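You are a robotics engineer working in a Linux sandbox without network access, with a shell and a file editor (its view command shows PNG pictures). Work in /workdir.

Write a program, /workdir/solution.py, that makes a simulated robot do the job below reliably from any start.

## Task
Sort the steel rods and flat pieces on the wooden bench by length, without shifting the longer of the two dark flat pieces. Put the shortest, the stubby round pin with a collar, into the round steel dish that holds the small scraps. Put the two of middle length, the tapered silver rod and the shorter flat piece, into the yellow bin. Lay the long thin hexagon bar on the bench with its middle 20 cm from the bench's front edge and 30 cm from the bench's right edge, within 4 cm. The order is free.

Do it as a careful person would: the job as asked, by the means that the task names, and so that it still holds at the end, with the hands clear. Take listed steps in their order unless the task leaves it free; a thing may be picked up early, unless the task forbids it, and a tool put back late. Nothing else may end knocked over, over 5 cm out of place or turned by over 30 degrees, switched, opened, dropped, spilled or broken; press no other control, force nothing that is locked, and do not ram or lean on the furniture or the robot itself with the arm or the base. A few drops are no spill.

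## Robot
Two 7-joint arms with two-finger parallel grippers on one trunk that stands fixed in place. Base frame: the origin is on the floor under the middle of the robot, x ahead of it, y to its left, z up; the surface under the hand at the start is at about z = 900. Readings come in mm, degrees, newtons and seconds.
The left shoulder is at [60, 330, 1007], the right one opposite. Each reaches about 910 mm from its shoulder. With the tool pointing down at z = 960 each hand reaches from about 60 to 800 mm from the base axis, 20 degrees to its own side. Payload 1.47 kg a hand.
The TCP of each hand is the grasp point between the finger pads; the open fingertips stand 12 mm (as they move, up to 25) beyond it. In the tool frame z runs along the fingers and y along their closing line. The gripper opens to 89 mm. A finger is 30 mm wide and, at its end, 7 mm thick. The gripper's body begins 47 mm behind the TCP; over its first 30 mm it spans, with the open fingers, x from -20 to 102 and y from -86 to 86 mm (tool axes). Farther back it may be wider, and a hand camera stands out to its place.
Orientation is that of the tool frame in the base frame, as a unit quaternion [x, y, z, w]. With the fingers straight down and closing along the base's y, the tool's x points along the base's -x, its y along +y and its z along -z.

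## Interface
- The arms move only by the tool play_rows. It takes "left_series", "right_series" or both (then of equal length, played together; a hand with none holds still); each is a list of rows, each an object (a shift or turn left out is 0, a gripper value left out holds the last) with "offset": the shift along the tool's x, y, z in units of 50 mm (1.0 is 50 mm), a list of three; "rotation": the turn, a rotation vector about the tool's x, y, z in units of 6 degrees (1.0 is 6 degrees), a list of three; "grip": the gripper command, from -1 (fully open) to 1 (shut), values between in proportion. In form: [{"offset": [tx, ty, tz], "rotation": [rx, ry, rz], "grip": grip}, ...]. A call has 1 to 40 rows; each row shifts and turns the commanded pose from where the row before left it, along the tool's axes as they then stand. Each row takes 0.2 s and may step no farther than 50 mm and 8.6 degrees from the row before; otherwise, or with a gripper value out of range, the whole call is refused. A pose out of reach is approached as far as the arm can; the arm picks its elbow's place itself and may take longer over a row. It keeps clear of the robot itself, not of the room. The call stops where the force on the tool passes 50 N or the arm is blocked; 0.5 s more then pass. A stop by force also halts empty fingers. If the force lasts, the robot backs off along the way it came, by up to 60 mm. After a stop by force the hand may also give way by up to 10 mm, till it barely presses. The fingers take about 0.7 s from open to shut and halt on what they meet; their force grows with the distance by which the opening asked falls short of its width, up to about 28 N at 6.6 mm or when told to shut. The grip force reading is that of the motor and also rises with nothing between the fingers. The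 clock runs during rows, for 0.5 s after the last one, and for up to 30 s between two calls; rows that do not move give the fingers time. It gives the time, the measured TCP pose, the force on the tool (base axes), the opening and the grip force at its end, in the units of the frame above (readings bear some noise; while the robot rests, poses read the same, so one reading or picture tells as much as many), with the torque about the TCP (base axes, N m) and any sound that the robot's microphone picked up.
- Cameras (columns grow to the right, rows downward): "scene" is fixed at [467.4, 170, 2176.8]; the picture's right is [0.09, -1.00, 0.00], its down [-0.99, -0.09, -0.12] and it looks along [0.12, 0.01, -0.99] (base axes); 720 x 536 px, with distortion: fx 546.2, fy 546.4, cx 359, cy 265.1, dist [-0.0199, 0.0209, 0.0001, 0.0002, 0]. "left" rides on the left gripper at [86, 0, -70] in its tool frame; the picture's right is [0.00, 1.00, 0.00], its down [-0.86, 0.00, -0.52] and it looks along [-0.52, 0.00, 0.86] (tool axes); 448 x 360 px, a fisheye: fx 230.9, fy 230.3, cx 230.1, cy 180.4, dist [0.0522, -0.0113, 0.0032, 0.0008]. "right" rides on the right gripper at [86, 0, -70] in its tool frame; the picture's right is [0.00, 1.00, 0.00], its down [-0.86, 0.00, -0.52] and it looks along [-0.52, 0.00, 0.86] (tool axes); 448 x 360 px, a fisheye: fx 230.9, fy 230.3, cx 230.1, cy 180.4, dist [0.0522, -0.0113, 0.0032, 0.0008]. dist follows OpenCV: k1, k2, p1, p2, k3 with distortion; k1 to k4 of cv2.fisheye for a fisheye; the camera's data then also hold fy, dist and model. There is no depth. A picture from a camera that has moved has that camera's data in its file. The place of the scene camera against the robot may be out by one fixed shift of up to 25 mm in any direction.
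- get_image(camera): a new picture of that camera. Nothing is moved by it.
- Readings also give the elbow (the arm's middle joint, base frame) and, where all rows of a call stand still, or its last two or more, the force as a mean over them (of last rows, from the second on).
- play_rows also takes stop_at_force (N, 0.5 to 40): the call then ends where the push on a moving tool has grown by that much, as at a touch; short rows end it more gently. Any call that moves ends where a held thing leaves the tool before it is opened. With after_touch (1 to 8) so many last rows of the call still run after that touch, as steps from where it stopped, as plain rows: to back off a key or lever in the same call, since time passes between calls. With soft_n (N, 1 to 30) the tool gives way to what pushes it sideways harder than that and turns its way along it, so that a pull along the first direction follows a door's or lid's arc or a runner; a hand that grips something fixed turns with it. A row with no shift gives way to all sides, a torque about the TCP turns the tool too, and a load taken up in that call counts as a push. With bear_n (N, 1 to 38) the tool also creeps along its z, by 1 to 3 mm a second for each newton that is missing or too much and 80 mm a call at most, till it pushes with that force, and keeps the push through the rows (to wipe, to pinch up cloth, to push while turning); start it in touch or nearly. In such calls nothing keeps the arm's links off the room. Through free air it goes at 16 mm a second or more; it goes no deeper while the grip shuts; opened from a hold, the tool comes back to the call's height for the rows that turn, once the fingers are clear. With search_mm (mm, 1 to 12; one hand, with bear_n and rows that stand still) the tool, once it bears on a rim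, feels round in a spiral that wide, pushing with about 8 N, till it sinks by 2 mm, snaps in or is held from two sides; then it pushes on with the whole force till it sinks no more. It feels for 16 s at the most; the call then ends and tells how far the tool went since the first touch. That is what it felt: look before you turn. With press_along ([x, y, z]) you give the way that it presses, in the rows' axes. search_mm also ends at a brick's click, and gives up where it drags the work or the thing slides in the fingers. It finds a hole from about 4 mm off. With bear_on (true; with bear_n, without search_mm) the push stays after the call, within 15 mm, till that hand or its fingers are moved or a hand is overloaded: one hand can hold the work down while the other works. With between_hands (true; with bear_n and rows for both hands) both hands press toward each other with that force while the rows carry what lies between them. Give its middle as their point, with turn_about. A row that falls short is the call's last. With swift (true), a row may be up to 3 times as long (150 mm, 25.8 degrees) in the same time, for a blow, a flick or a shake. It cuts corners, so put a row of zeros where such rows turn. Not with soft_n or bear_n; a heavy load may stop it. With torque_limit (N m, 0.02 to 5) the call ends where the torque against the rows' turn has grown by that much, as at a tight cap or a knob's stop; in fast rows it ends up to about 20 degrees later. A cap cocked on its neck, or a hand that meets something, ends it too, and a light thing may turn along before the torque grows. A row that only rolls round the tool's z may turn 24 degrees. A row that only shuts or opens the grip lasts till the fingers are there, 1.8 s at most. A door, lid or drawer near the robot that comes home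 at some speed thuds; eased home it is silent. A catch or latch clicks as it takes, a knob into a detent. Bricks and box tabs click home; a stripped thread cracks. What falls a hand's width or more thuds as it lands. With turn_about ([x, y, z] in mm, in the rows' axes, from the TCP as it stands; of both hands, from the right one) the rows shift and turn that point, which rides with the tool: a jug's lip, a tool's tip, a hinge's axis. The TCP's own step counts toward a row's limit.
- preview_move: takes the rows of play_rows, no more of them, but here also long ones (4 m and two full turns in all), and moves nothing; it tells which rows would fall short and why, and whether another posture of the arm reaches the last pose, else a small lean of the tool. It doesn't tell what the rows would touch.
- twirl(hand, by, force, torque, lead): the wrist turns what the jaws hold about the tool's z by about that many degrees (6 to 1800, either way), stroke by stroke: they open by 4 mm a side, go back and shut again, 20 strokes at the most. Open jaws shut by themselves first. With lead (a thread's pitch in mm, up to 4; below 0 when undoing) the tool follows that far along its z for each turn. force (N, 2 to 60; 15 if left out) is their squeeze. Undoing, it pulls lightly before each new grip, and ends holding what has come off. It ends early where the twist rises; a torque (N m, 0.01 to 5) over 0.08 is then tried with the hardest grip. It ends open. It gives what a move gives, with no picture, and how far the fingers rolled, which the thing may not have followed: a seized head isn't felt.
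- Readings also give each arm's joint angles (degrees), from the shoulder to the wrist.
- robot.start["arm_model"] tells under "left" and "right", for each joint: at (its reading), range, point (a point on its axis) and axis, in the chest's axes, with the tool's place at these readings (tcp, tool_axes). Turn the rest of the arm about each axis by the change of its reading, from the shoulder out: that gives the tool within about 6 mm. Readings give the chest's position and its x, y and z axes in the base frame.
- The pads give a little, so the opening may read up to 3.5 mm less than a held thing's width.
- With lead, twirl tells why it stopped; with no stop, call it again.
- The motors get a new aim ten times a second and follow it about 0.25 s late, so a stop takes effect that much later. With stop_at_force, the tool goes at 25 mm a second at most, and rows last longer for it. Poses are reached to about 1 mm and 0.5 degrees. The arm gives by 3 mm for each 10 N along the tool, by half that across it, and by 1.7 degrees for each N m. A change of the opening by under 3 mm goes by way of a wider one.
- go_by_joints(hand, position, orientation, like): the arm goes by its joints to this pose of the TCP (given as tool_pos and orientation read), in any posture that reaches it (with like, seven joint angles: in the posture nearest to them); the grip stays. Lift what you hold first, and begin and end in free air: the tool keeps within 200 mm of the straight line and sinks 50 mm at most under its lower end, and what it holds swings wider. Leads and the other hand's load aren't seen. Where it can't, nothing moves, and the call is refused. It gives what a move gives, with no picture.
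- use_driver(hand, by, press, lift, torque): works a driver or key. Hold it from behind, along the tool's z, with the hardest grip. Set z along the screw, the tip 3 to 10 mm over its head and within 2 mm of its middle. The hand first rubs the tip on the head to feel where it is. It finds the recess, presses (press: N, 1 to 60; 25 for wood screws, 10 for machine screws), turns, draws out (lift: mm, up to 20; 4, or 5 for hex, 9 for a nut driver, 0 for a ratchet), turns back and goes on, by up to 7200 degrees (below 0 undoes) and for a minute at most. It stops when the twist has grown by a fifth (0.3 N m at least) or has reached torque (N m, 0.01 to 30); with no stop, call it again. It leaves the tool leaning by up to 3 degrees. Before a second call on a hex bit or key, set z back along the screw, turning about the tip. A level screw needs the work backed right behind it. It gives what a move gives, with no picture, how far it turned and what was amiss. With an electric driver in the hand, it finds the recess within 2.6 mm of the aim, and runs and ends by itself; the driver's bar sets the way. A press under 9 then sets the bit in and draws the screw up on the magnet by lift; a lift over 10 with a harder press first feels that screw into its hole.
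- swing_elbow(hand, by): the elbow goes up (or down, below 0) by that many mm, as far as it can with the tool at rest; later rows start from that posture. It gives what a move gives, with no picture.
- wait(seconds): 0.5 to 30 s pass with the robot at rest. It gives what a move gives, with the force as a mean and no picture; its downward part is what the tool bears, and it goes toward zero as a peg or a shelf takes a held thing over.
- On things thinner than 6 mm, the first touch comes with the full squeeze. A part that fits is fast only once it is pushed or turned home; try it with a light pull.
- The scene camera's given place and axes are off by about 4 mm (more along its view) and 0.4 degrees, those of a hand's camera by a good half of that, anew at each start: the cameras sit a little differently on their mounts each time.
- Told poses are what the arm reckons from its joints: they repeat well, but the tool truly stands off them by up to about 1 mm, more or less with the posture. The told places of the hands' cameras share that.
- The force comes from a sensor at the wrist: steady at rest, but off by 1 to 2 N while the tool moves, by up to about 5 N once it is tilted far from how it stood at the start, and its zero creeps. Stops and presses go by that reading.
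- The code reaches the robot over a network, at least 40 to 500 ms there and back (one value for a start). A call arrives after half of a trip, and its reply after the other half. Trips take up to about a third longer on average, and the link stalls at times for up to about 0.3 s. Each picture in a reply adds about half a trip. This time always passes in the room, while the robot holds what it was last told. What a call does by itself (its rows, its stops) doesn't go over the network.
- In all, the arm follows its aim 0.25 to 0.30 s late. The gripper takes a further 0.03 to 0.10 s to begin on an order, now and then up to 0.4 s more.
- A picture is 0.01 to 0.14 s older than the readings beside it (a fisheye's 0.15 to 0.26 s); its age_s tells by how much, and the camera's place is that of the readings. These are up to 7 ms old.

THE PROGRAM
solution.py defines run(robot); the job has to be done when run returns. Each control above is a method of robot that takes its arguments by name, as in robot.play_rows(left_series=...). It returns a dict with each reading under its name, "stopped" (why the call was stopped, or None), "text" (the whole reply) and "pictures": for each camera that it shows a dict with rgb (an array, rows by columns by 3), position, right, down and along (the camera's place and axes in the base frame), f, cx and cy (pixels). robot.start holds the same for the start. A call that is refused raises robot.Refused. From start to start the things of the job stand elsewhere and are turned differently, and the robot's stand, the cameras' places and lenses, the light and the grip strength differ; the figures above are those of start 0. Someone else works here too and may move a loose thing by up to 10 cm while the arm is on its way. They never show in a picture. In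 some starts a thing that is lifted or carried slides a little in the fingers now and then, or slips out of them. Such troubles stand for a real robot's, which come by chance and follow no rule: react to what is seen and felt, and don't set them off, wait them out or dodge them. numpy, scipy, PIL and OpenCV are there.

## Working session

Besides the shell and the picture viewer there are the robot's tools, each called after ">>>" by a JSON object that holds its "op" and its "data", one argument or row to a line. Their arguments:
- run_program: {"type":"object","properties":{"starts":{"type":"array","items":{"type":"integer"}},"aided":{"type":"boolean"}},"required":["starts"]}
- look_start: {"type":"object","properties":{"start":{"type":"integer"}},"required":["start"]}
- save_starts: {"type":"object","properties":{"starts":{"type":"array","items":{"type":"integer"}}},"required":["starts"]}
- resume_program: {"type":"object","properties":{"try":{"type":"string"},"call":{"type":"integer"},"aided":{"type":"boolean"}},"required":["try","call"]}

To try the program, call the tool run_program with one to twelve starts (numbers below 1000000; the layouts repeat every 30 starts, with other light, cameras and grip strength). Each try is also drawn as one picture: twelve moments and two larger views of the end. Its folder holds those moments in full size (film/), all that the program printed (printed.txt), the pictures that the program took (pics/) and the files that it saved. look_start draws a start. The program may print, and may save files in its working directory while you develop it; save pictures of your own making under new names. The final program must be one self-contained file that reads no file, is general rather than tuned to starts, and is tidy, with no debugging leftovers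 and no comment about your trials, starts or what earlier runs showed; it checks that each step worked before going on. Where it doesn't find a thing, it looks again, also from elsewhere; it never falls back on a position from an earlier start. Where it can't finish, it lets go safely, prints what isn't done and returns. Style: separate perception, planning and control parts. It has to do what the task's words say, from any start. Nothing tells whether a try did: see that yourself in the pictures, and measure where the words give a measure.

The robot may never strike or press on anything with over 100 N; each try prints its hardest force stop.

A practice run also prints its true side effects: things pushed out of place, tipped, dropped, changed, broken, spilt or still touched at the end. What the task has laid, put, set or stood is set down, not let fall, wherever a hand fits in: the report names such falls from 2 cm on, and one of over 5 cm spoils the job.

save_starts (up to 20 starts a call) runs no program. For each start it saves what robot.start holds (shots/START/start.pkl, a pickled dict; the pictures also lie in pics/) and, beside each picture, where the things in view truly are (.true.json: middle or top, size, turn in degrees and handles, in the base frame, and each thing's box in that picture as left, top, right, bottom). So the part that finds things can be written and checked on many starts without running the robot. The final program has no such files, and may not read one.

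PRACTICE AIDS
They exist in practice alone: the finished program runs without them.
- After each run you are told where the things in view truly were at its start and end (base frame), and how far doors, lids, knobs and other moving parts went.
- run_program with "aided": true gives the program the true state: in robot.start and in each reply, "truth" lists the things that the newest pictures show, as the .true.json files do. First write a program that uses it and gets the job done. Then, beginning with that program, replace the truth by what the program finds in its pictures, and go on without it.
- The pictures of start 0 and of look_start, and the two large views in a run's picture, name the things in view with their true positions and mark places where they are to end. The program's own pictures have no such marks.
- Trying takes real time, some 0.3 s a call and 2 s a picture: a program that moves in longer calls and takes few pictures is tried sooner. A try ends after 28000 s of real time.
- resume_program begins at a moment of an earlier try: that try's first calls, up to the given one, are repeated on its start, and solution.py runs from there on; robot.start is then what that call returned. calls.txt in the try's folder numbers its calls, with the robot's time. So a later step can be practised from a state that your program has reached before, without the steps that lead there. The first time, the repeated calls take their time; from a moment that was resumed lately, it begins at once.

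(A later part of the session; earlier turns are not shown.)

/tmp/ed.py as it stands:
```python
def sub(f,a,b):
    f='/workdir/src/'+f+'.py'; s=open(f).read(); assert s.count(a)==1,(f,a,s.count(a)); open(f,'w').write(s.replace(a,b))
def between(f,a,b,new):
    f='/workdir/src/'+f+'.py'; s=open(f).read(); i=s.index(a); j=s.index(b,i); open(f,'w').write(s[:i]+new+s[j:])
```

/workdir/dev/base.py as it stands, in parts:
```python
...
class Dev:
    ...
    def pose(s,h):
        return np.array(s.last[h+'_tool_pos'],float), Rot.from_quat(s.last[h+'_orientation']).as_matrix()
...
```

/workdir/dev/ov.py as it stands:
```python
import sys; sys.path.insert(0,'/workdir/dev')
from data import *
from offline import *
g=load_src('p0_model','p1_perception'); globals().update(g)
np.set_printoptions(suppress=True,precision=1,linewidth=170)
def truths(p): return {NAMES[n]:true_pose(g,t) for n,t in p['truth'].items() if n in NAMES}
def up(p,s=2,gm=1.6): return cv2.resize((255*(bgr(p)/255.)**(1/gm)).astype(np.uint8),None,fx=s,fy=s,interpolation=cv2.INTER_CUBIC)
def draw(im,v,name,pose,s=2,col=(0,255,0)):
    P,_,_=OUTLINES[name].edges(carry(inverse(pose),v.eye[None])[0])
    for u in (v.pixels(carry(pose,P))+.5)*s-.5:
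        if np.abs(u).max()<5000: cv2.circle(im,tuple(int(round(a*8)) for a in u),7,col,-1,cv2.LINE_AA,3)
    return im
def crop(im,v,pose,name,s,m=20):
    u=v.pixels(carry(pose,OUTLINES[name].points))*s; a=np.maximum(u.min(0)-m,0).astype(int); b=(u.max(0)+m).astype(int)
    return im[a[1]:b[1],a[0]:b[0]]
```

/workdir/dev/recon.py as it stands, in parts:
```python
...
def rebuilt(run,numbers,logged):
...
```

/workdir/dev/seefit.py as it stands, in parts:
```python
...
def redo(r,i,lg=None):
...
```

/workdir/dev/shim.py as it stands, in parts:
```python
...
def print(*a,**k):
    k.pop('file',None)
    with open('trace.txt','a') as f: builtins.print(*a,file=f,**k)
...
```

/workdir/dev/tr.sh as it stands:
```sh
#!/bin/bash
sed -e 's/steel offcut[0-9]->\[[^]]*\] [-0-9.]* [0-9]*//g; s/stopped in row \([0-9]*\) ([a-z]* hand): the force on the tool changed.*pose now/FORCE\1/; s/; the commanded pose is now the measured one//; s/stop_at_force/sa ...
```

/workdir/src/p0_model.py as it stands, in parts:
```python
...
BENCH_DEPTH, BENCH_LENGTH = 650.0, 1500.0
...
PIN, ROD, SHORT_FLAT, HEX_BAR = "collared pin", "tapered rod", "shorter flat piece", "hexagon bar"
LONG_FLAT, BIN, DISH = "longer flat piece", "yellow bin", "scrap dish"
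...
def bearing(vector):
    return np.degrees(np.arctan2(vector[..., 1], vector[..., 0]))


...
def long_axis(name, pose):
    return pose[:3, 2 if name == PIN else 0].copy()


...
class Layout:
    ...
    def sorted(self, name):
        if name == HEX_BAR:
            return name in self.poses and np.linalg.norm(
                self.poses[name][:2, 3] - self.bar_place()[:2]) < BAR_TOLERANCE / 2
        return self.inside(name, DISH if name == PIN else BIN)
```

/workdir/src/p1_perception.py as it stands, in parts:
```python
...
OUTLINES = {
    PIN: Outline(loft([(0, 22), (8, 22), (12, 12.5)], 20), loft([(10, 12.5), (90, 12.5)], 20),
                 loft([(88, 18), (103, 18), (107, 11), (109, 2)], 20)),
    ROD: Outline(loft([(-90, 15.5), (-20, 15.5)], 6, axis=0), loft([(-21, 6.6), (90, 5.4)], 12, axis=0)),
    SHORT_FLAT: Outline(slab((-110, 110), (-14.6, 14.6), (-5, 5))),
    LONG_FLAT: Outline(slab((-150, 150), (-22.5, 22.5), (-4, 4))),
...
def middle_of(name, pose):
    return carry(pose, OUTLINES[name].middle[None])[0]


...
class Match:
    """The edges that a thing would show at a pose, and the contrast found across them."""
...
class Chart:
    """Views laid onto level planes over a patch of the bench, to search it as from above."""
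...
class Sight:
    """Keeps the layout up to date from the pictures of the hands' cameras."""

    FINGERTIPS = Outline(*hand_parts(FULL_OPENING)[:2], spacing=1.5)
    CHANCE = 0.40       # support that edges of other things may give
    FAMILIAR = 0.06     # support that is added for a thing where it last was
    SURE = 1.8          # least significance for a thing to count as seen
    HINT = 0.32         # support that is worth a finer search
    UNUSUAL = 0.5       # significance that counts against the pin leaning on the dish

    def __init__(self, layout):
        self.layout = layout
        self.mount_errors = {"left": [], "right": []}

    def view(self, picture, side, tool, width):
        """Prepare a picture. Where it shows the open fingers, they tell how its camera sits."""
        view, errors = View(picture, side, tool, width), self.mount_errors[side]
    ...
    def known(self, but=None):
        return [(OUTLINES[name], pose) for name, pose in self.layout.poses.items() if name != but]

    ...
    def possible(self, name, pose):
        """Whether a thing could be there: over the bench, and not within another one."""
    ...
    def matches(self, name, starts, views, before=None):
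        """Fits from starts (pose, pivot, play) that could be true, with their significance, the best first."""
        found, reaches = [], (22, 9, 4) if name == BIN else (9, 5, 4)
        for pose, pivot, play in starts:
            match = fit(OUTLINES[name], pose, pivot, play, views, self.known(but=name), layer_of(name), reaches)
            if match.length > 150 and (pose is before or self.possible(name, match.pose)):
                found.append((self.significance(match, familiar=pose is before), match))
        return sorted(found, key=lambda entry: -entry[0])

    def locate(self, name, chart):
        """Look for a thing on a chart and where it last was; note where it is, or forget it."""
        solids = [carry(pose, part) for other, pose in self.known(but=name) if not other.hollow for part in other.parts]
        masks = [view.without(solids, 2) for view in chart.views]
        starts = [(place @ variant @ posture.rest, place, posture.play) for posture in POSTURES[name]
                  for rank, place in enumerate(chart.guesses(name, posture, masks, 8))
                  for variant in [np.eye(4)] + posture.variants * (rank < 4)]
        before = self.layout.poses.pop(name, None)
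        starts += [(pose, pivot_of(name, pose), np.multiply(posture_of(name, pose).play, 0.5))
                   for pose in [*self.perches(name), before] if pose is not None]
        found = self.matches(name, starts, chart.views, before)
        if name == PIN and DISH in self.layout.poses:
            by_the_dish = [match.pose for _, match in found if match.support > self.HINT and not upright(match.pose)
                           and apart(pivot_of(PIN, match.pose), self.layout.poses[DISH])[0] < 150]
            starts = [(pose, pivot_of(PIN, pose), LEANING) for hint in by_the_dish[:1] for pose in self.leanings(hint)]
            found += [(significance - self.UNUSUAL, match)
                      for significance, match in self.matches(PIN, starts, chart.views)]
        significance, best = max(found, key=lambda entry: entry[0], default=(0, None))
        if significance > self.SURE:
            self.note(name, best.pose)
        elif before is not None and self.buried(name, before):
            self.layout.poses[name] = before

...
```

```bash
cd /workdir; cat src/p3_control.py src/p4_job.py; cat dev/build.sh
```

```text
# ======================================================================================
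# Control
# ======================================================================================

ROW_MM, ROW_DEGREES, ROWS_PER_CALL = 50.0, 6.0, 40
GRIP_TOLERANCE = 5.5


class Setback(Exception):
    """A step did not work out; the job has to look again and try anew."""


class Hand:
    """One arm with its gripper and camera."""

    def __init__(self, robot, side):
        self.robot, self.side = robot, side
        self.opening, self.load = FULL_OPENING, None
        self.read(robot.start)
        self.aim = self.pose
        self.tare()

    def read(self, reply):
        self.pose = shift(reply[f"{self.side}_tool_pos"])
        self.pose[:3, :3] = Rotation.from_quat(reply[f"{self.side}_orientation"]).as_matrix()
        self.joints = np.array(reply[f"{self.side}_joint angles"], float)
        self.width = reply[f"{self.side}_width"]
        self.wrench = np.r_[reply[f"{self.side}_ft_force"], reply[f"{self.side}_torque"]]

    def tare(self):
        self.zero = self.wrench

    def weight(self):
        return self.zero[2] - self.wrench[2]

    def lever(self):
        """Where the felt weight acts, as a level offset from the TCP."""
        torque = self.wrench[3:] - self.zero[3:]
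        return 1000 * np.array([torque[1], -torque[0]]) / max(self.weight(), 1.0)

    def arrived(self, reply, aim):
        """Take in the reply to a move and tell whether the hand is where it was sent."""
        self.read(reply)
        distance, angle = apart(self.pose, aim)
        there = reply["stopped"] is None and distance < 6 and angle < 3
        self.aim = aim if there else self.pose
        if self.load is not None and (not there or self.weight() < PIECES[self.load.name].weight / 2):
            self.read(self.robot.wait(seconds=0.5))
        if self.load is not None and not self.holds():
            raise Setback(f"the {self.load.name} has slipped from the fingers")
        return there

    def holds(self):
        return self.load is not None and abs(self.width - self.load.width) < GRIP_TOLERANCE

    def picture(self):
        return self.robot.get_image(camera=self.side)["pictures"][self.side]

    def grip(self, opening):
        if opening != self.opening:
            self.opening = opening
            command = float(np.clip(1 - 2 * opening / FULL_OPENING, -1, 1))
            self.read(self.robot.play_rows(**{f"{self.side}_series": [{"grip": command}]}))

    def waypoints(self, poses, pace, spin):
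        """Evenly spaced poses along a path, at most pace mm and spin degrees apart."""
        path = [self.aim, *poses]
        lengths = [max(np.divide(apart(a, b), (pace, spin))) + 1e-6 for a, b in zip(path, path[1:])]
        marks = np.cumsum([0.0] + lengths)
        if marks[-1] < 0.01:
            return []
        places = np.interp(np.linspace(0, marks[-1], int(np.ceil(marks[-1])) + 1)[1:], marks, range(len(path)))
        starts = np.minimum(places.astype(int), len(path) - 2)
        return [between(path[i], path[i + 1], place - i) for i, place in zip(starts, places)]

    def play(self, waypoints, **options):
        """Go through the waypoints in one call; False if it was stopped on the way."""
        rows = []
        for before, after in zip([self.aim, *waypoints], waypoints):
            step = inverse(before) @ after
            twist = Rotation.from_matrix(step[:3, :3]).as_rotvec(degrees=True)
            rows.append({"offset": (step[:3, 3] / ROW_MM).tolist(), "rotation": (twist / ROW_DEGREES).tolist()})
        return self.arrived(self.robot.play_rows(**{f"{self.side}_series": rows}, **options), waypoints[-1])

    def move(self, poses, pace=20.0, spin=4.0):
        """Follow a path that is known to be free."""
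        waypoints = self.waypoints(poses, pace, spin)
        for first in range(0, len(waypoints), ROWS_PER_CALL):
            if not self.play(waypoints[first:first + ROWS_PER_CALL]):
                raise Setback(f"the {self.side} arm was stopped on its way")

    def feel(self, poses, force, pace=5.0, spin=2.0):
        """Follow a path slowly; True if it ended early at a touch."""
        waypoints = self.waypoints(poses, pace, spin)
        return not all(self.play(waypoints[first:first + ROWS_PER_CALL], stop_at_force=force)
                       for first in range(0, len(waypoints), ROWS_PER_CALL))

    def swing(self, pose, joints):
        """Go by the joints to a pose in open air, into the given posture."""
        orientation = Rotation.from_matrix(pose[:3, :3]).as_quat().tolist()
        try:
            reply = self.robot.go_by_joints(hand=self.side, position=pose[:3, 3].tolist(),
                                            orientation=orientation, like=joints.tolist())
        except self.robot.Refused:
            return self.move([pose], pace=30.0, spin=6.0)
        if not self.arrived(reply, pose):
            raise Setback(f"the {self.side} arm was stopped on its way")

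    def follow(self, route):
        """Travel along a route in short stretches, each ending with the elbow up. A load is
        carried by rows, which are gentler and stop at once if it slips."""
        pace = 40.0 if self.load is None else 20.0
        self.move(route.out, pace)
        for part in np.array_split(range(len(route.joints)), len(route.joints) // 16 + 1):
            pose, joints = route.across[part[-1]], route.joints[part[-1]]
            if self.load is not None or close(pose, self.aim):
                self.move(route.across[part], pace)
            if not close(pose, self.aim) or abs(self.joints[2]) > 12:
                self.swing(pose, joints)
        self.move(route.into, pace)


# ======================================================================================
# The job
# ======================================================================================

MOST_ROUNDS, MOST_TRIES, MOST_REGRASPS = 60, 12, 2
TOUCH, BUMP = 2.5, 4.0      # newtons: setting a piece down, meeting something unforeseen


class Job:
    """Looks the bench over, then moves piece after piece and checks each step."""

    def __init__(self, robot):
        self.robot = robot
        self.layout = Layout()
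        self.sight = Sight(self.layout)
        self.planner = Planner({side: Arm(robot.start, side) for side in SIDES}, self.layout)
        self.hands = {side: Hand(robot, side) for side in SIDES}
        self.places = {}        # where each piece was last seen or held
        self.doubted = {}       # where a close view failed to show a piece
        self.fallen = set()     # pieces that slipped and have not been set down since
        self.tries, self.regrasps = Counter(), Counter()

    # ---- getting about and looking ---------------------------------------------------

    def route(self, hand, goal):
        return self.planner.route(hand.side, hand.aim, hand.joints[6], goal, hand.width, hand.load)

    def travel(self, hand, goal):
        route = self.route(hand, goal)
        if route is None:
            raise Setback(f"the {hand.side} hand has no clear way")
        hand.follow(route)

    def park(self, hand):
        if not close(hand.aim, rest_pose(hand.side)):
            self.travel(hand, rest_pose(hand.side))

    def get_clear(self, hand):
        """Where an empty hand is hemmed in, draw it gently back the way its fingers point."""
        for _ in range(3):
            if close(hand.aim, rest_pose(hand.side)) or self.route(hand, rest_pose(hand.side)) is not None:
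                return
            hand.feel([hand.aim @ shift(-40 * Z)], BUMP)

    def take_turn(self, side):
        """Clear the way for one hand."""
        for hand in self.hands.values():
            if hand.side != side:
                self.park(hand)
        return self.hands[side]

    def unfold(self):
        for side in sorted(SIDES, key=lambda side: -SIDES[side] * self.hands[side].pose[1, 3]):
            pose = rest_pose(side)
            self.hands[side].swing(pose, self.planner.arms[side].solve(pose[None])[0][0])

    def view(self, hand):
        return self.sight.view(hand.picture(), hand.side, hand.pose, hand.width)

    def views(self, viewpoints):
        """Pictures from those viewpoints that can be reached; the hand that is out goes first."""
        parked = {side: close(hand.aim, rest_pose(side)) for side, hand in self.hands.items()}
        views = []
        for side, pose in sorted(viewpoints, key=lambda viewpoint: (parked[viewpoint[0]], viewpoint[0])):
            hand = self.take_turn(side)
            route = self.route(hand, pose)
            if route is not None:
                hand.follow(route)
                hand.grip(FULL_OPENING)
                views.append(self.view(hand))
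        return views

    def survey(self, variant, focus):
        """Look over the whole bench, each variant from other places, and closely where the piece
        in focus and any missing ones last were."""
        views, viewpoints = [], []
        if self.layout.corner is None:
            views = self.views(survey_row(400, 400, 25, variant))
            if not self.sight.find_bench(views):
                raise Setback("the edges of the bench were not seen")
        front = self.layout.corner[0]
        if not views or front > 270:
            viewpoints += survey_row(front + 200, 380, 25, variant)
        viewpoints += survey_row(front + 395, 320, 40, variant)
        for name, place in self.places.items():
            if name == focus or name not in self.layout.poses:
                viewpoints += self.planner.close_views(place)
        self.sight.survey(views + self.views(viewpoints))
        self.places.update({name: middle_of(name, pose) for name, pose in self.layout.poses.items()})

    def still_there(self, hand, name):
        """Whether a piece is seen where it should be. A survey that has found it unmoved since
        overrules a close view that fails again."""
        if self.sight.confirm(self.view(hand), name):
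            return True
        earlier, self.doubted[name] = self.doubted.get(name), middle_of(name, self.layout.poses[name])
        return earlier is not None and np.linalg.norm(earlier - self.doubted[name]) < 9

    # ---- picking up ------------------------------------------------------------------

    def hover(self, hand, plan):
        """Hover over a piece until a fresh look agrees with the plan."""
        name = plan.grasp.load.name
        for _ in range(4):
            self.travel(hand, plan.grasp.hover)
            hand.grip(plan.grasp.opening)
            if not self.still_there(hand, name):
                raise Setback(f"the {name} is not where it was")
            plan = self.planner.plan(name, [hand.side], near=hand.aim)
            if plan is None:
                break
            if close(plan.grasp.hover, hand.aim):
                return plan
        raise Setback(f"no grasp of the {name} was found")

    def grasp(self, hand, grasp):
        """Reach round a piece and shut the fingers on it."""
        name = grasp.load.name
        hand.grip(grasp.opening)
        hand.tare()
        if not hand.feel([grasp.hover, grasp.tool], BUMP) and self.still_there(hand, name):
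            hand.grip(0.0)
            if abs(hand.width - grasp.load.width) < GRIP_TOLERANCE:
                hand.load = grasp.load
                del self.layout.poses[name]
                return
            hand.grip(grasp.opening)
        self.planner.failed.append(grasp.tool)
        hand.move([grasp.hover], pace=12.0)
        raise Setback(f"the {name} was not met as planned")

    def lift(self, hand):
        """Raise the load a little and make sure that it hangs freely, balanced and deep enough."""
        planned, gripped = hand.load, hand.width
        name, piece = planned.name, PIECES[planned.name]
        hand.move([shift(LIFT * Z) @ hand.aim], pace=8.0)
        hand.load = self.sight.in_hand(self.view(hand), planned)
        centre = centre_of(name, hand.pose @ hand.load.hold) - hand.pose[:3, 3]
        torque = piece.weight * np.linalg.norm(hand.lever() - centre[:2]) / 1000
        balanced = 0.65 < hand.weight() / piece.weight < 1.5 and torque < 0.2
        slide, swing = apart(hand.load.hold, planned.hold)
        firm = gripped - hand.width < 1.5 and (swing < 6 if name == PIN else slide < 8)
        if not (balanced and firm) and self.regrasps[name] < MOST_REGRASPS:
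            self.regrasps[name] += 1
            raise Setback(f"the {name} does not sit well in the fingers")
        hand.move(self.planner.off_the_edge(hand.side, hand.aim, hand.load))

    # ---- setting down ----------------------------------------------------------------

    def bring(self, hand, final):
        """Carry the load until a fresh look agrees with the placing that was planned."""
        name, choose = hand.load.name, self.planner.placing if final else self.planner.stopover
        placing = choose(hand.side, hand.load, hand.aim)
        for _ in range(4):
            if placing is None:
                break
            self.travel(hand, placing.path[0])
            view = self.view(hand)
            hand.load = self.sight.in_hand(view, hand.load)
            if final and GOALS[name] is not None and not self.sight.in_place(view, GOALS[name], hand.load):
                raise Setback(f"the {GOALS[name]} is not where it was")
            placing = choose(hand.side, hand.load, hand.aim)
            if placing is not None and close(placing.path[0], hand.aim):
                return placing
        raise Setback(f"there is no way to set the {name} down as planned")

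    def touch_down(self, hand, rest):
        """Lower the load until it touches; how far above its planned rest that happened."""
        if not hand.feel([shift(-22 * Z) @ rest], TOUCH, pace=1.5):
            raise Setback(f"the {hand.load.name} found nothing to rest on")
        return hand.pose[2, 3] - rest[2, 3]

    def unload(self, hand):
        """Go on down from a touch until all the weight is borne. If one end of the load has
        touched first, it levels itself between the pads."""
        for _ in range(8):
            if hand.weight() < 1.0:
                break
            hand.move([shift(-1.5 * Z) @ hand.aim])

    def seat_pin(self, hand, rest):
        """Stand the pin on the floor of the dish. While it meets scraps instead, which it might
        topple from, ease them aside."""
        above = shift(16 * Z)
        for _ in range(2):
            if self.touch_down(hand, rest) < 4:
                return
            for start, stroke in self.planner.nudges(hand.side, hand.load, rest):
                hand.move([above @ rest, above @ start], pace=8.0, spin=3.0)
                self.touch_down(hand, start)
                raised = shift(1.0 * Z) @ hand.aim
                hand.move([raised], pace=2.0)
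                hand.feel([shift(stroke) @ raised], BUMP, pace=2.0)
                hand.move([above @ raised], pace=8.0)
            hand.move([above @ rest], pace=8.0, spin=3.0)
        self.touch_down(hand, rest)

    def release(self, hand, opening):
        """Open the fingers, at first only a little, and note where the piece is left."""
        (name, hold, _), hand.load = hand.load, None
        self.sight.note(name, settled(name, hand.pose @ hold))
        self.places[name] = middle_of(name, self.layout.poses[name])
        self.fallen.discard(name)
        hand.grip(hand.width + 4)
        hand.grip(opening)

    def set_down(self, hand, placing, final, last_try=False):
        """Lower the load along a placing and let go; False, drawn back, if something is in its way.
        Low in the bin, it may come to rest on what lies there."""
        name, (*way_in, rest) = hand.load.name, placing.path
        hand.move(way_in[:1])
        if hand.feel(way_in[1:], BUMP):
            height, planned = ((tool @ hand.load.hold)[2, 3] for tool in (hand.pose, rest))
            low_enough = BENCH_Z + 55 if name == ROD or last_try else planned + 18
            if not (final and GOALS[name] == BIN and height < low_enough):
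                nearest = int(np.argmin([apart(pose, hand.pose)[0] for pose in way_in]))
                hand.move([shift(8 * Z) @ hand.aim, *way_in[:max(nearest, 1)][::-1]], pace=10.0)
                return False
        elif final and name == PIN and upright(rest @ hand.load.hold):
            self.seat_pin(hand, rest)
        else:
            self.touch_down(hand, rest)
            self.unload(hand)
        self.release(hand, placing.opening)
        hand.move(placing.way_out, pace=12.0)
        if not self.still_there(hand, name):
            raise Setback(f"the {name} is not seen as it was set down")
        return True

    def move_piece(self, plan):
        hand = self.take_turn(plan.side)
        plan = self.hover(hand, plan)
        self.grasp(hand, plan.grasp)
        self.lift(hand)
        for last_try in (False, False, True):
            if self.set_down(hand, self.bring(hand, plan.final), plan.final, last_try):
                return
        raise Setback(f"something is in the way of the {hand.load.name}")

    def let_go(self, hand):
        """Free a hand: set its load down at a free spot, or else right where it is."""
        if hand.holds():
            try:
                self.set_down(hand, self.bring(hand, False), False)
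            except Setback as setback:
                print(f"Note: {setback}.")
        if hand.holds():
            hand.feel([shift((BENCH_Z - hand.pose[2, 3]) * Z) @ hand.aim], TOUCH, pace=3.0)
            self.unload(hand)
            self.release(hand, hand.width + 14)
        if hand.load is not None:
            (name, hold, width), hand.load = hand.load, None
            self.places[name] = middle_of(name, hand.pose @ hold)
            self.fallen.add(name)
            hand.grip(width)
        self.get_clear(hand)

    # ---- the whole -------------------------------------------------------------------

    def left_to_do(self):
        return [name for name in GOALS if not self.layout.sorted(name)]

    def next_plan(self):
        """The first piece that is easily taken to its goal, or else the least awkward move. The
        flat piece goes into the bin before the rod if it can. What fell is set down anew."""
        plans = []
        for name in GOALS:
            wanted = name in self.fallen or not self.layout.sorted(name)
            known = name in self.layout.poses and GOALS[name] in (None, *self.layout.poses)
            plan = self.planner.plan(name) if wanted and known and self.tries[name] < MOST_TRIES else None
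            if plan is not None:
                early = name == ROD and not self.layout.sorted(SHORT_FLAT)
                plans.append((plan.cost + 20 * early + 40 * (not plan.final), plan))
                if plans[-1][0] < 6:
                    break
        return min(plans, key=lambda entry: entry[0])[1] if plans else None

    def work(self):
        """Move pieces while the layout is known; survey at first, after a setback and at the end."""
        informed, focus, surveys = False, None, 0
        for variant in range(MOST_ROUNDS):
            try:
                plan = self.next_plan() if informed else None
                if plan is not None:
                    focus, surveys = plan.grasp.load.name, 0
                    self.tries[focus] += 1
                    self.move_piece(plan)
                    focus = None
                elif surveys < (4 if self.left_to_do() or not informed else 1):
                    surveys += 1
                    for hand in self.hands.values():
                        self.let_go(hand)
                    self.survey(variant, focus)
                    informed = True
                else:
                    return
            except Setback as setback:
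                print(f"Looking again: {setback}.")
                informed = False

    def finish(self):
        for hand in self.hands.values():
            try:
                self.let_go(hand)
                self.park(hand)
            except (Setback, self.robot.Refused) as trouble:
                print(f"The {hand.side} hand stays where it is: {trouble}.")
        for name in GOALS:
            if not self.layout.sorted(name):
                print(f"Not done: the {name} was not seen at its goal.")
            elif name in self.fallen:
                print(f"Not done properly: the {name} fell to its goal and could not be taken up again.")
            else:
                print(f"Done: the {name} is at its goal.")


def run(robot):
    job = Job(robot)
    try:
        job.unfold()
        job.work()
    except (Setback, robot.Refused) as trouble:
        print(f"Giving up: {trouble}.")
    job.finish()
#!/bin/bash
cd /workdir
python - <<'PY'
parts=[open(f'src/{p}.py').read().strip('\n') for p in ('p0_model','p1_perception','p2_plan','p3_control','p4_job')]
open('solution.py','w').write('\n\n\n'.join(parts)+'\n')
PY
python -c "import ast;ast.parse(open('/workdir/solution.py').read())"; wc solution.py
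```

```bash
cd /workdir; cat /tmp/t2.py; echo ------; cat /tmp/t3.py; echo -----; cat dev/recon.py; echo ----; cat dev/brief.sh; ls runs | tail -20
```

```text
import sys; sys.path.insert(0,'/workdir/dev')
from seefit import *
for r,i in (('028_start71',1),('028_start71',3),('029_start71',1)):
    t=time.time(); e,L,S,vs,T,res=redo(r,i); print(r,i,f'{time.time()-t:.0f}s')
    for n in PIECES:
        p=L.poses.get(n)
        if p is None: print('  ',n,'MISSING'); continue
        m=Match(OUTLINES[n],p,vs,S.known(but=n))
        print('  ',n,middle_of(n,p)-middle_of(n,T[n]),f'{bearing(long_axis(n,p)):.0f} up {long_axis(n,p)[2]:.2f} sup {m.support:.2f}')
------
import sys; sys.path.insert(0,'/workdir/dev')
from seefit import *
rs=[r for r in runs() if int(r[:3])>=13]
for r in rs[int(sys.argv[1])::2]:
    lg=log(r); seen=[]
    for i,e in enumerate(lg):
        if e['what']!='survey' or 'mount' not in e: continue
        T={}; R={}
        for a in e['views']: T.update(truths(a[0])); R.update({NAMES[k]:t for k,t in a[0]['truth'].items() if k in NAMES})
        key=np.concatenate([T[n][:3,3] if n in T else np.zeros(3) for n in PIECES])
        if any(np.abs(key-o).max()<15 for o in seen): continue
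        seen.append(key)
        if i<=1 and int(r[:3])%2: continue
        L=Layout(); S=Sight(L); L.corner=e['corner']; vs=[View(*a) for a in e['views']]; S.mount_errors=e['mount']; S.adjust(vs)
        ch=Chart(vs,L.corner-10,L.corner+(BENCH_DEPTH-8,BENCH_LENGTH,0)); L.poses=dict(e['before'])
        for n in POSTURES:
            if n not in PIECES:
                if n in e['after']: L.poses[n]=e['after'][n]
                continue
            fits.clear(); t=time.time(); S.locate(n,ch); p=L.poses.get(n); o=e['after'].get(n)
            if n not in T: continue
            er=lambda p:'MISSING' if p is None else f"{middle_of(n,p)-np.array(R[n]['centre'])} up {long_axis(n,p)[2]:.2f}"
            diff=(p is None)!=(o is None) or p is not None and (apart(p,o)[0]>3 or apart(p,o)[1]>3)
            print(r,i,n[:7],len(fits),f'{time.time()-t:.0f}s','DIFF' if diff else 'same','now',er(p),'was',er(o),'true tilt',R[n]['tilt'],'z',R[n]['centre'][2],flush=True)
-----
"""Views rebuilt from the pictures of an unlogged run, with the camera mounts of a logged run of the same start."""
import sys,json,glob; sys.path.insert(0,'/workdir/dev')
from seefit import *
def cam(p):
    m=shift(p['position']); m[:3,:3]=unit(np.array([p[k] for k in('right','down','along')],float)).T; return m
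def rebuilt(run,numbers,logged):
    lg=log(logged); e=[x for x in lg if x['what']=='survey'][-1]
    rel={a[1]:inverse(cam(a[0]))@a[2] for a in e['views']}; vs=[]
    for f in sorted(glob.glob(f'/workdir/runs/{run}/pics/*.json')):
        k,side=os.path.basename(f)[:-5].split('_')
        if numbers[0]<=int(k)<=numbers[1]:
            p=json.load(open(f)); p['rgb']=cv2.imread(f[:-4]+'png')[...,::-1].copy(); vs.append(View(p,side,cam(p)@rel[side],88.8))
    L=Layout(); S=Sight(L); L.corner=e['corner']; S.mount_errors=e['mount']; S.adjust(vs); L.poses=dict(e['after'])
    return L,S,vs
----
#!/bin/bash
/workdir/dev/tr.sh $1 ${2:-190} | grep -vE "^  #[0-9]+ (t[0-9.]+ (go_by|play_) [lr] n[0-9]+  p[^q]*q\[[^]]*\] *$|picture [a-z]* *$)"
025_start87
026_start60
026_start61
026_start62
026_start63
026_start64
026_start65
026_start66
026_start67
026_start68
026_start69
026_start70
026_start71
027_start63
027_start70
027_start71
028_start71
029_start71
030_start70
031_start63
```

```bash
cd /workdir; sed -n 85,305p src/p1_perception.py
```

```text
    ROD: Outline(loft([(-90, 15.5), (-20, 15.5)], 6, axis=0), loft([(-21, 6.6), (90, 5.4)], 12, axis=0)),
    SHORT_FLAT: Outline(slab((-110, 110), (-14.6, 14.6), (-5, 5))),
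    LONG_FLAT: Outline(slab((-150, 150), (-22.5, 22.5), (-4, 4))),
    HEX_BAR: Outline(loft([(-180, 11), (180, 11)], 6, axis=0)),
    DISH: Outline(loft([(0, 62), (DISH_RIM, 75)], 32), loft([(DISH_FLOOR - 1, 60), (DISH_FLOOR, 62)], 32),
                  hollow=True),
    BIN: Outline(*(slab((-113, 115), (70 * side, 73 * side), (0, BIN_RIM)) for side in (1, -1)),
                 *(slab((112, 117), (62.5 * side, 72 * side), (1, BIN_RIM)) for side in (1, -1)),
                 slab((-113, -110), (-73, 73), (0, BIN_RIM)), slab((113, 117), (-72, 72), (0, 69)),
                 slab((-112, 115), (-72, 72), (0.5, 1.5)), spacing=6.0),
}

# How a thing may rest on the bench, and how it is then looked for from above: its pose before it
# is turned and shifted, the span of turns that differ, the heights at which groups of its parts
# show, the play of the fit (three shifts, three turns), and other poses that look much the same.
Posture = namedtuple("Posture", "rest span levels play variants")
LYING, STANDING, LEANING = (20, 20, 6, 0, 4, 10), (20, 20, 0, 0, 0, 0), (8, 8, 2, 0, 2, 6)


def propped(half_length):
    """With either end resting on something."""
    return [shift(0.36 * half_length * Z) @ turn(Y, slope) for slope in (-21, 21)]


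POSTURES = {
    BIN: [Posture(np.eye(4), 180, [(BIN_RIM, [0, 1])], (30, 30, 1, 0, 0, 15), [turn(Z, 180)])],
    LONG_FLAT: [Posture(shift(4 * Z), 180, [(8, [0])], (20, 20, 0, 0, 0, 10), [])],
    DISH: [Posture(np.eye(4), 1, [(DISH_RIM, [0]), (DISH_FLOOR, [1])], STANDING, [])],
    HEX_BAR: [Posture(shift(9.5 * Z), 180, [(14, [0])], LYING, [])],
    SHORT_FLAT: [Posture(shift(5 * Z), 180, [(14, [0])], LYING, propped(110)),
                 Posture(FLAT_ON_EDGE, 180, [(30, [0])], LYING, [])],
    ROD: [Posture(shift(14 * Z), 360, [(14, [0]), (14, [1])], LYING, propped(90))],
    PIN: [Posture(np.eye(4), 1, [(103, [2]), (8, [0])], STANDING, []),
          Posture(PIN_LYING, 360, [(22, [0]), (22, [1]), (22, [2])], LYING, propped(60))],
}

# How a load may move between the pads: slides and swings to try, the play of the fit, how much each
# millimetre and degree speak against such a move, and the gain in support that proves it.
Slack = namedtuple("Slack", "slides swings play doubts gain")
PIN_SLACK = Slack(range(-42, 13, 6), range(-24, 25, 6), (3, 1, 3, 1, 3, 1), (0.02, 0.04), 0.20)
BAR_SLACK = Slack(range(-24, 25, 8), (-8, 0, 8), (3, 1, 3, 1, 1, 1), (0.16, 0.08), 0.28)


class View:
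    """A picture of a hand's camera, in the measures that set steel and yellow apart from wood."""

    def __init__(self, picture, side, tool, width):
        self.side, self.tool, self.width = side, tool, width
        self.eye = self.told_eye = np.array(picture["position"], float)
        self.axes = unit(np.array([picture[key] for key in ("right", "down", "along")], float))
        self.focal = np.array([picture["f"], picture["fy"]])
        self.centre = np.array([picture["cx"], picture["cy"]])
        self.lens = np.r_[picture["dist"][::-1], 1.0]
        rgb = picture["rgb"].astype(np.float32)
        red, green, blue = np.moveaxis(np.log(blur(rgb, 1.0) + 5), 2, 0)
        warmth = red - blue
        self.warmth = warmth - np.median(warmth[(warmth > 0.58) & (warmth < 1.0)])
        light = np.log(blur(rgb[..., 1], 0.7) + 8)
        grey = np.where(self.warmth < -1.0, np.float32(-1), np.clip((-self.warmth - 0.06) / 0.18, 0, 1))
        yellow = np.clip((green - blue - 0.72) / 0.4, 0, 1)
        # Two measures in units of a clear edge, and how much the colour is that of the material;
        # below zero it is one that the material never shows.
        self.layers = {"steel": np.dstack([light / 0.3, np.minimum(self.warmth, 0.6) / 0.08, grey]),
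                       "yellow": np.dstack([0 * light, yellow / 0.25, yellow])}
        self.open = np.ones(light.shape, np.float32)

    def pixels(self, points):
        seen = (points - self.eye) @ self.axes.T
        across = np.hypot(seen[..., 0], seen[..., 1]) + 1e-9
        angle = np.arctan2(across, seen[..., 2])
        stretch = angle * np.polyval(self.lens, np.minimum(angle, 1.6) ** 2) / across
        return self.centre + self.focal * seen[..., :2] * stretch[..., None]

    def without(self, solids, margin):
        """The open part of the picture, less some convex solids given by their corners."""
        mask = np.ones_like(self.open)
        for corners in solids:
            rays = unit(corners - self.eye)
            middle = unit(rays.mean(axis=0))
            if middle @ self.axes[2] > 0:
                plane = (rays / np.maximum(rays @ middle, 0.05)[:, None]) @ self.axes[:2].T
                ring = corners[cv2.convexHull(plane.astype(np.float32), returnPoints=False)[:, 0]]
                border = np.linspace(ring, np.roll(ring, -1, axis=0), 12, axis=1).reshape(-1, 3)
                cv2.fillPoly(mask, [self.pixels(border).round().astype(np.int32)], 0.0)
        return self.open * cv2.erode(mask, np.ones((2 * margin + 1,) * 2))

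    def adjust(self, error):
        """Take out the error of the camera's mount, and mask the hand and the picture's dark rim."""
        self.eye = self.told_eye - self.tool[:3, :3] @ error
        inner = np.zeros_like(self.open)
        cv2.circle(inner, np.round(self.centre).astype(int), round(1.08 * self.focal[0]), 1.0, -1)
        self.open = np.pad(inner[4:-4, 4:-4], 4)
        self.open = self.without([carry(self.tool, part) for part in hand_parts(self.width)], 3)


def middle_of(name, pose):
    return carry(pose, OUTLINES[name].middle[None])[0]


def posture_of(name, pose):
    return POSTURES[name][0 if upright(pose) else -1]


def pivot_of(name, pose):
    """A level frame in the middle of a thing, with x along it."""
    return shift(middle_of(name, pose)) @ turn(Z, bearing(long_axis(name, pose)))


def layer_of(name):
    return "yellow" if name == BIN else "steel"


def nudge(amounts):
    """The pose of a small shift and turn, given as six numbers."""
    pose = shift(amounts[:3])
    pose[:3, :3] = Rotation.from_rotvec(amounts[3:], degrees=True).as_matrix()
    return pose


class Match:
    """The edges that a thing would show at a pose, and the contrast found across them."""

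    STEP = 0.75     # pixels between the samples across an edge

    def __init__(self, outline, pose, views, others=(), layer="steel", reach=4.0):
        count = round(reach / self.STEP)
        across = np.arange(-count - 6, count + 7) * self.STEP
        self.pose, self.offsets, self.seen = pose, across[6:-6], []
        tones, lengths = [np.zeros((0, len(across), 3))], [[]]
        for view in views:
            if not sample(view.open, view.pixels(carry(pose, outline.points[::12]))).any():
                continue
            points, steps, weights = outline.edges(local(pose, view.eye))
            points, steps = carry(pose, points), steps @ pose[:3, :3].T
            pixels = view.pixels(points)
            along = view.pixels(points + steps) - pixels
            normals = unit(along[:, ::-1] * (1, -1))
            shown = sample(view.open, pixels) > 0.5
            if layer == "yellow":       # a colour shows the silhouette only
                around = view.without([carry(pose, part) for part in outline.parts], 0)
                shown &= np.maximum(*(sample(around, pixels + side * normals) for side in (-1.5, 1.5))) > 0.5
            for other, where in others:
                shown[shown] = ~other.hides(local(where, view.eye), local(where, points[shown]))
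            if shown.any():
                points, pixels, normals = points[shown], pixels[shown], normals[shown]
                tones.append(sample(view.layers[layer], pixels[:, None] + across[:, None] * normals[:, None]))
                lengths.append(weights[shown] * np.linalg.norm(along[shown], axis=1))
                self.seen.append((view, points, pixels, normals))
        tones, self.lengths = np.vstack(tones), np.concatenate(lengths)
        contrast = np.linalg.norm(tones[:, 4:, :2] - tones[:, :-4, :2], axis=2)
        peaked = (contrast / (ndimage.maximum_filter1d(contrast, 7, axis=1) + 1e-6))[:, 4:-4] ** 4
        # The soft edge of a shadow has as much contrast just beside it.
        crisp = np.clip(contrast[:, 4:-4] - np.minimum(contrast[:, :-8], contrast[:, 8:]), 0, None) / 0.7
        plausible = np.minimum(tones[:, 8:-4, 2], tones[:, 4:-8, 2]) > -0.5
        self.evidence = plausible * peaked * crisp ** 2 / (1 + crisp ** 2)
        self.length = self.lengths.sum()
        in_place = self.evidence[:, np.abs(self.offsets) < 1.0].max(axis=1)
        self.support = in_place @ self.lengths / (self.length + 1e-6)

    def correction(self, pivot, play, done):
        """The small move about a pivot that lays the edges best on the contrast. Play is the
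        usual size of each of its six parts, of which some is already done."""
        moves = np.array([pivot @ nudge(amounts) @ inverse(pivot) for amounts in 0.1 * np.eye(6)])
        rates = 10 * np.vstack([((view.pixels(carry(moves, points)) - pixels) * normals).sum(axis=2).T
                                for view, points, pixels, normals in self.seen])
        stiffness, amounts = 1 / (np.square(play) + 1e-6), np.zeros(6)
        for spread in np.geomspace(self.offsets[-1] / 2, 1.0, 8):
            likely = self.evidence * np.exp(-0.5 * ((self.offsets - (rates @ amounts)[:, None]) / spread) ** 2)
            total = likely.sum(axis=1) + 1e-9
            weights = total / (total + 0.5) * self.lengths / (40 * spread)
            amounts = np.linalg.solve(rates.T @ (weights[:, None] * rates) + np.diag(stiffness),
                                      rates.T @ (weights * (likely @ self.offsets) / total) - stiffness * done)
        return amounts


def fit(outline, pose, pivot, play, views, others=(), layer="steel", reaches=(9, 5, 4)):
    """Move a pose, within its play about a pivot, until the outline lies on the edges seen."""
    held, done = inverse(pivot) @ pose, np.zeros(6)
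    for reach in reaches:
        match = Match(outline, pivot @ nudge(done) @ held, views, others, layer, reach)
        if not match.seen:
            return match
        done += match.correction(pivot @ nudge(done), play, done)
    return Match(outline, pivot @ nudge(done) @ held, views, others, layer)


def edge_field(tones):
    """Edges of an image as vectors at twice their angle, so that their sense does not count."""
    dx, dy = (np.atleast_3d(cv2.Sobel(tones, cv2.CV_32F, *order) / 4) for order in ((1, 0), (0, 1)))
    field = np.dstack([(dx * dx - dy * dy).sum(axis=2), (2 * dx * dy).sum(axis=2)])
    return field / (1 + np.linalg.norm(field, axis=2, keepdims=True))


class Chart:
    """Views laid onto level planes over a patch of the bench, to search it as from above."""

    CELL = 3.0

    def __init__(self, views, low, high):
        self.views = views
        xs, ys = (np.arange(a, b, self.CELL) for a, b in zip(low[:2], high[:2]))
        self.places = np.dstack([*np.meshgrid(xs, ys), np.full((len(ys), len(xs)), BENCH_Z)])

    def level(self, height, layer, masks):
        """Edge field and colour at a height, as the mean of the views, where their masks are open."""
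        total = np.zeros(self.places.shape[:2] + (4,), np.float32)
        points = self.places + height * Z
        for view, mask in zip(self.views, masks):
            pixels = view.pixels(points)
            tones = sample(view.layers[layer], pixels)
            weights = unit(view.eye - points)[..., 2:] ** 3 * (sample(mask, pixels) > 0.5)[..., None]
            total += weights * np.dstack([edge_field(tones[..., :2]), tones[..., 2:].clip(0), np.ones_like(weights)])
        total[..., 2] -= 0.3 * total[..., 3]
        return total[..., :3] / (total[..., 3:] + 0.15)

    def stencil(self, corners, size):
        """What the chart shows of a convex part: its edge field, and colour within but not around."""
        inside = np.zeros((3 * size, 3 * size), np.float32)
        outline = cv2.convexHull((corners[:, :2] * 3 / self.CELL + 3 * (size // 2) + 1).round().astype(np.int32))
        inside = cv2.resize(cv2.fillConvexPoly(inside, outline, 1.0), (size, size), interpolation=cv2.INTER_AREA)
        return np.dstack([edge_field(2 * blur(inside, 0.8)), 2 * (inside - blur(inside, 3.0))])
```

```bash
cd /workdir; export OMP_NUM_THREADS=1; cp -r src dev/src_v4a; PYTHONPATH=/tmp python - <<'E'
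from ed import *
sub('p1_perception','''                found.append((self.significance(match, familiar=pose is before), match))
''','''                sloping = name == PIN and 0.15 < abs(match.pose[2, 2]) < 0.8
                found.append((self.significance(match, familiar=pose is before) - self.UNUSUAL * sloping, match))
''')
sub('p1_perception','''            found += [(significance - self.UNUSUAL, match)
                      for significance, match in self.matches(PIN, starts, chart.views)]
''','''            found += self.matches(PIN, starts, chart.views)
''')
sub('p1_perception','counts against the pin leaning on the dish','counts against a pin that leans on something')
E
cat dev/shim.py | head -30; cat dev/seefit.py; cat > /tmp/t4.py <<'E'
import sys; sys.path.insert(0,'/workdir/dev')
from recon import *
prev=None
for rng in ((188,228),(256,286),(300,334),(338,369),(373,402),(405,437)):
    L,S,vs=rebuilt('026_start71',rng,'028_start71')
    L.poses.pop(PIN,None)
    if prev is not None: L.poses[PIN]=prev
    ch=Chart(vs,L.corner-10,L.corner+(BENCH_DEPTH-8,BENCH_LENGTH,0))
    t=time.time(); S.locate(DISH,ch); S.locate(PIN,ch); p=prev=L.poses.get(PIN)
    if p is None: print(rng,len(vs),'MISSING'); continue
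    m=Match(OUTLINES[PIN],p,vs,S.known(but=PIN))
    print(rng,len(vs),middle_of(PIN,p).round(),f'{bearing(long_axis(PIN,p)):.0f} up {long_axis(PIN,p)[2]:.2f} sup {m.support:.2f} {time.time()-t:.0f}s',flush=True)
E
python /tmp/t2.py > /tmp/t2.out 2>&1 &
python /tmp/t4.py; wait; cat /tmp/t2.out
```

```text
"""Development harness: loads the parts, logs calls and pictures; truth (if given) is only reported."""
import sys,pickle,time,traceback; sys.path.insert(0,'/workdir/dev')
import numpy as np
from offline import load_src,NAMES,true_pose
np.set_printoptions(suppress=True,precision=1,linewidth=170)

import builtins
def print(*a,**k):
    k.pop('file',None)
    with open('trace.txt','a') as f: builtins.print(*a,file=f,**k)
def both(*a):
    print(*a); builtins.print(*a)

class Spy:
    def __init__(s,robot): s.r=robot; s.start=dict(robot.start); s.start.setdefault('arm_model',pickle.load(open('/workdir/shots/10/start.pkl','rb'))['arm_model']); s.Refused=robot.Refused; s.truth={}; s.n=0; s.last=robot.start
    def __getattr__(s,name):
        f=getattr(s.r,name)
        def call(**k):
            s.n+=1
            try: r=f(**k)
            except s.Refused as e:
                print(f"  #{s.n} REFUSED {name}",e); raise
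            moved=[]
            for t in r.get('truth') or []:
                if t['name']=='steel offcut':
                    key=t['name']+str(min(range(4),key=lambda i:np.linalg.norm(np.subtract(s.truth['steel offcut%d'%i]['centre'],t['centre'])) if 'steel offcut%d'%i in s.truth else 22))
                    t=dict(t,name=key)
                o=s.truth.get(t['name'])
                if o and 'centre' in t and np.linalg.norm(np.subtract(o['centre'],t['centre']))>3: moved.append(f"{t['name']}->{t['centre']} {t['yaw']} {t['tilt']}")
                s.truth[t['name']]=t
"""seefit.py RUN INDEX NAME: repeats a logged look and shows the fitted outline (green) and the truth (red) in each view."""
import sys; sys.path.insert(0,'/workdir/dev')
from ov import *
from collections import namedtuple
Load=namedtuple('Load','name hold width')
fits=[]; _fit=g['fit']
def spy_fit(*a,**k):
    m=_fit(*a,**k); fits.append((a[0],m)); return m
g['fit']=spy_fit
def redo(r,i,lg=None):
    lg=lg or log(r); e=lg[i]; L=Layout(); S=Sight(L)
    vs=[View(*a) for a in e['views']]; S.mount_errors=e['mount']; S.adjust(vs)
    L.corner=e['corner']; L.poses=dict(e['before']); fits.clear()
    T={}
    for a in e['views']: T.update(truths(a[0]))
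    args=[Load(*x) if isinstance(x,tuple) else x for x in e['args']]
    res=getattr(S,e['what'])(vs if e['what'] in('survey','find_bench') else vs[0],*args)
    return e,L,S,vs,T,res
if __name__=='__main__':
    r,i,n=sys.argv[1],int(sys.argv[2]),globals()[sys.argv[3]]
    e,L,S,vs,T,res=redo(r,i)
    print(e['what'],[ (t['name'],t['centre'],t['yaw'],t['tilt']) for a in e['views'] for k,t in a[0]['truth'].items() if NAMES.get(k)==n][:1])
    mine=vs[0].tool@res.hold if e['what']=='in_hand' else L.poses.get(n)
    ms=[m for o,m in fits if o is OUTLINES[n]]
    for m in sorted(ms,key=lambda m:-S.merit(m))[:8]+ms[-1:]: print(middle_of(n,m.pose),f'{bearing(long_axis(n,m.pose)):.0f} up {long_axis(n,m.pose)[2]:.2f} sup {m.support:.2f} len {m.length:.0f}',S.possible(n,m.pose))
    ims=[]; s=4 if len(vs)>1 else 2
    for pose,col in ((mine,(0,255,0)),(T.get(n,e['before'].get(n)),None if len(vs)>1 else (0,0,255))):
        if pose is None: continue
        for v,a in zip(vs,e['views']):
            u=v.pixels(middle_of(n,pose)[None])[0]
            if len(vs)==1: ims.append(draw(up(a[0],2),v,n,pose,2,col))
            elif 20<u[0]<430 and 20<u[1]<340:
                im=up(a[0],s)
                if col: draw(im,v,n,pose,s,col)
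                im=cv2.copyMakeBorder(im,200,200,200,200,0); c=(u*s).astype(int)+200
                ims.append(im[c[1]-170:c[1]+170,c[0]-170:c[0]+170])
    cv2.imwrite('/workdir/v/fit.png',mont(ims,5 if len(vs)>1 else 2))
(188, 228) 14 [808. 273. 943.] -13 up 0.42 sup 0.47 19s
(256, 286) 11 [808. 274. 942.] -13 up 0.42 sup 0.52 15s
(300, 334) 11 [805. 276. 942.] -12 up 0.42 sup 0.50 19s
(338, 369) 11 [806. 276. 942.] -11 up 0.41 sup 0.52 19s
(373, 402) 11 [806. 277. 941.] -11 up 0.41 sup 0.53 20s
(405, 437) 11 [805. 275. 941.] -11 up 0.41 sup 0.48 20s
028_start71 1 29s
   collared pin [ 2.  -1.   0.8] -13 up 0.41 sup 0.52
   shorter flat piece [-0.6  2.9  0. ] 100 up 0.00 sup 0.68
   tapered rod [ 0.1 -0.6 -2.4] 102 up 0.01 sup 0.68
   hexagon bar [-1.   1.3 -0.5] 135 up 0.00 sup 0.54
028_start71 3 35s
   collared pin [ 2.  -0.5  0. ] -14 up 0.42 sup 0.55
   shorter flat piece [1.3 3.2 0. ] 101 up 0.00 sup 0.65
   tapered rod [ 0.6  1.3 -3.1] 102 up 0.00 sup 0.64
   hexagon bar [-0.4  1.4 -0.5] 135 up 0.00 sup 0.58
029_start71 1 33s
   collared pin MISSING
   shorter flat piece [3.3 4.5 0. ] 101 up 0.00 sup 0.77
   tapered rod [ 1.6  0.2 -1.3] 102 up 0.01 sup 0.69
   hexagon bar [-0.3  0.6 -0.5] 135 up 0.00 sup 0.58
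```

```bash
cd /workdir; export OMP_NUM_THREADS=1; cat > /tmp/t5.py <<'E'
import sys; sys.path.insert(0,'/workdir/dev')
from seefit import *
e,L,S,vs,T,res=redo('029_start71',1); n=PIN
ms=[m for o,m in fits if o is OUTLINES[n]]
print(len(vs), middle_of(n,T[n]))
for m in sorted(ms,key=lambda m:-S.significance(m))[:8]: print(middle_of(n,m.pose),f'{bearing(long_axis(n,m.pose)):.0f} up {long_axis(n,m.pose)[2]:.2f} sup {m.support:.2f} len {m.length:.0f} sig {S.significance(m):.2f}',S.possible(n,m.pose))
E
python /tmp/t5.py; (python /tmp/t3.py 0 > /tmp/t3_0.out 2>&1 &) ; (python /tmp/t3.py 1 > /tmp/t3_1.out 2>&1 &)
```

```text
12 [805.8 275.4 942.8]
[809.9 272.6 942.8] -15 up 0.41 sup 0.47 len 1020 sig 2.11 True
[809.9 272.7 942.7] -14 up 0.41 sup 0.46 len 1017 sig 2.03 True
[804.7 284.9 939.3] 162 up -0.38 sup 0.46 len 969 sig 1.85 True
[810.6 283.8 943.7] -12 up 0.40 sup 0.46 len 980 sig 1.77 True
[810.  272.8 944.6] -14 up 0.46 sup 0.45 len 1016 sig 1.70 True
[805.2 282.1 918.6] 169 up -0.12 sup 0.45 len 1080 sig 1.54 True
[811.5 283.4 944.2] -13 up 0.45 sup 0.45 len 982 sig 1.44 True
[809.6 281.3 919.1] -8 up -0.01 sup 0.44 len 1105 sig 1.42 True
```

```bash
cd /workdir; dev/build.sh; awk 'length>120{print FILENAME": "FNR": "length}' solution.py; python -m pyflakes solution.py 2>/dev/null | head; cp solution.py /tmp/solution_v4.py
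```

```text
 1731 10968 90208 solution.py
```

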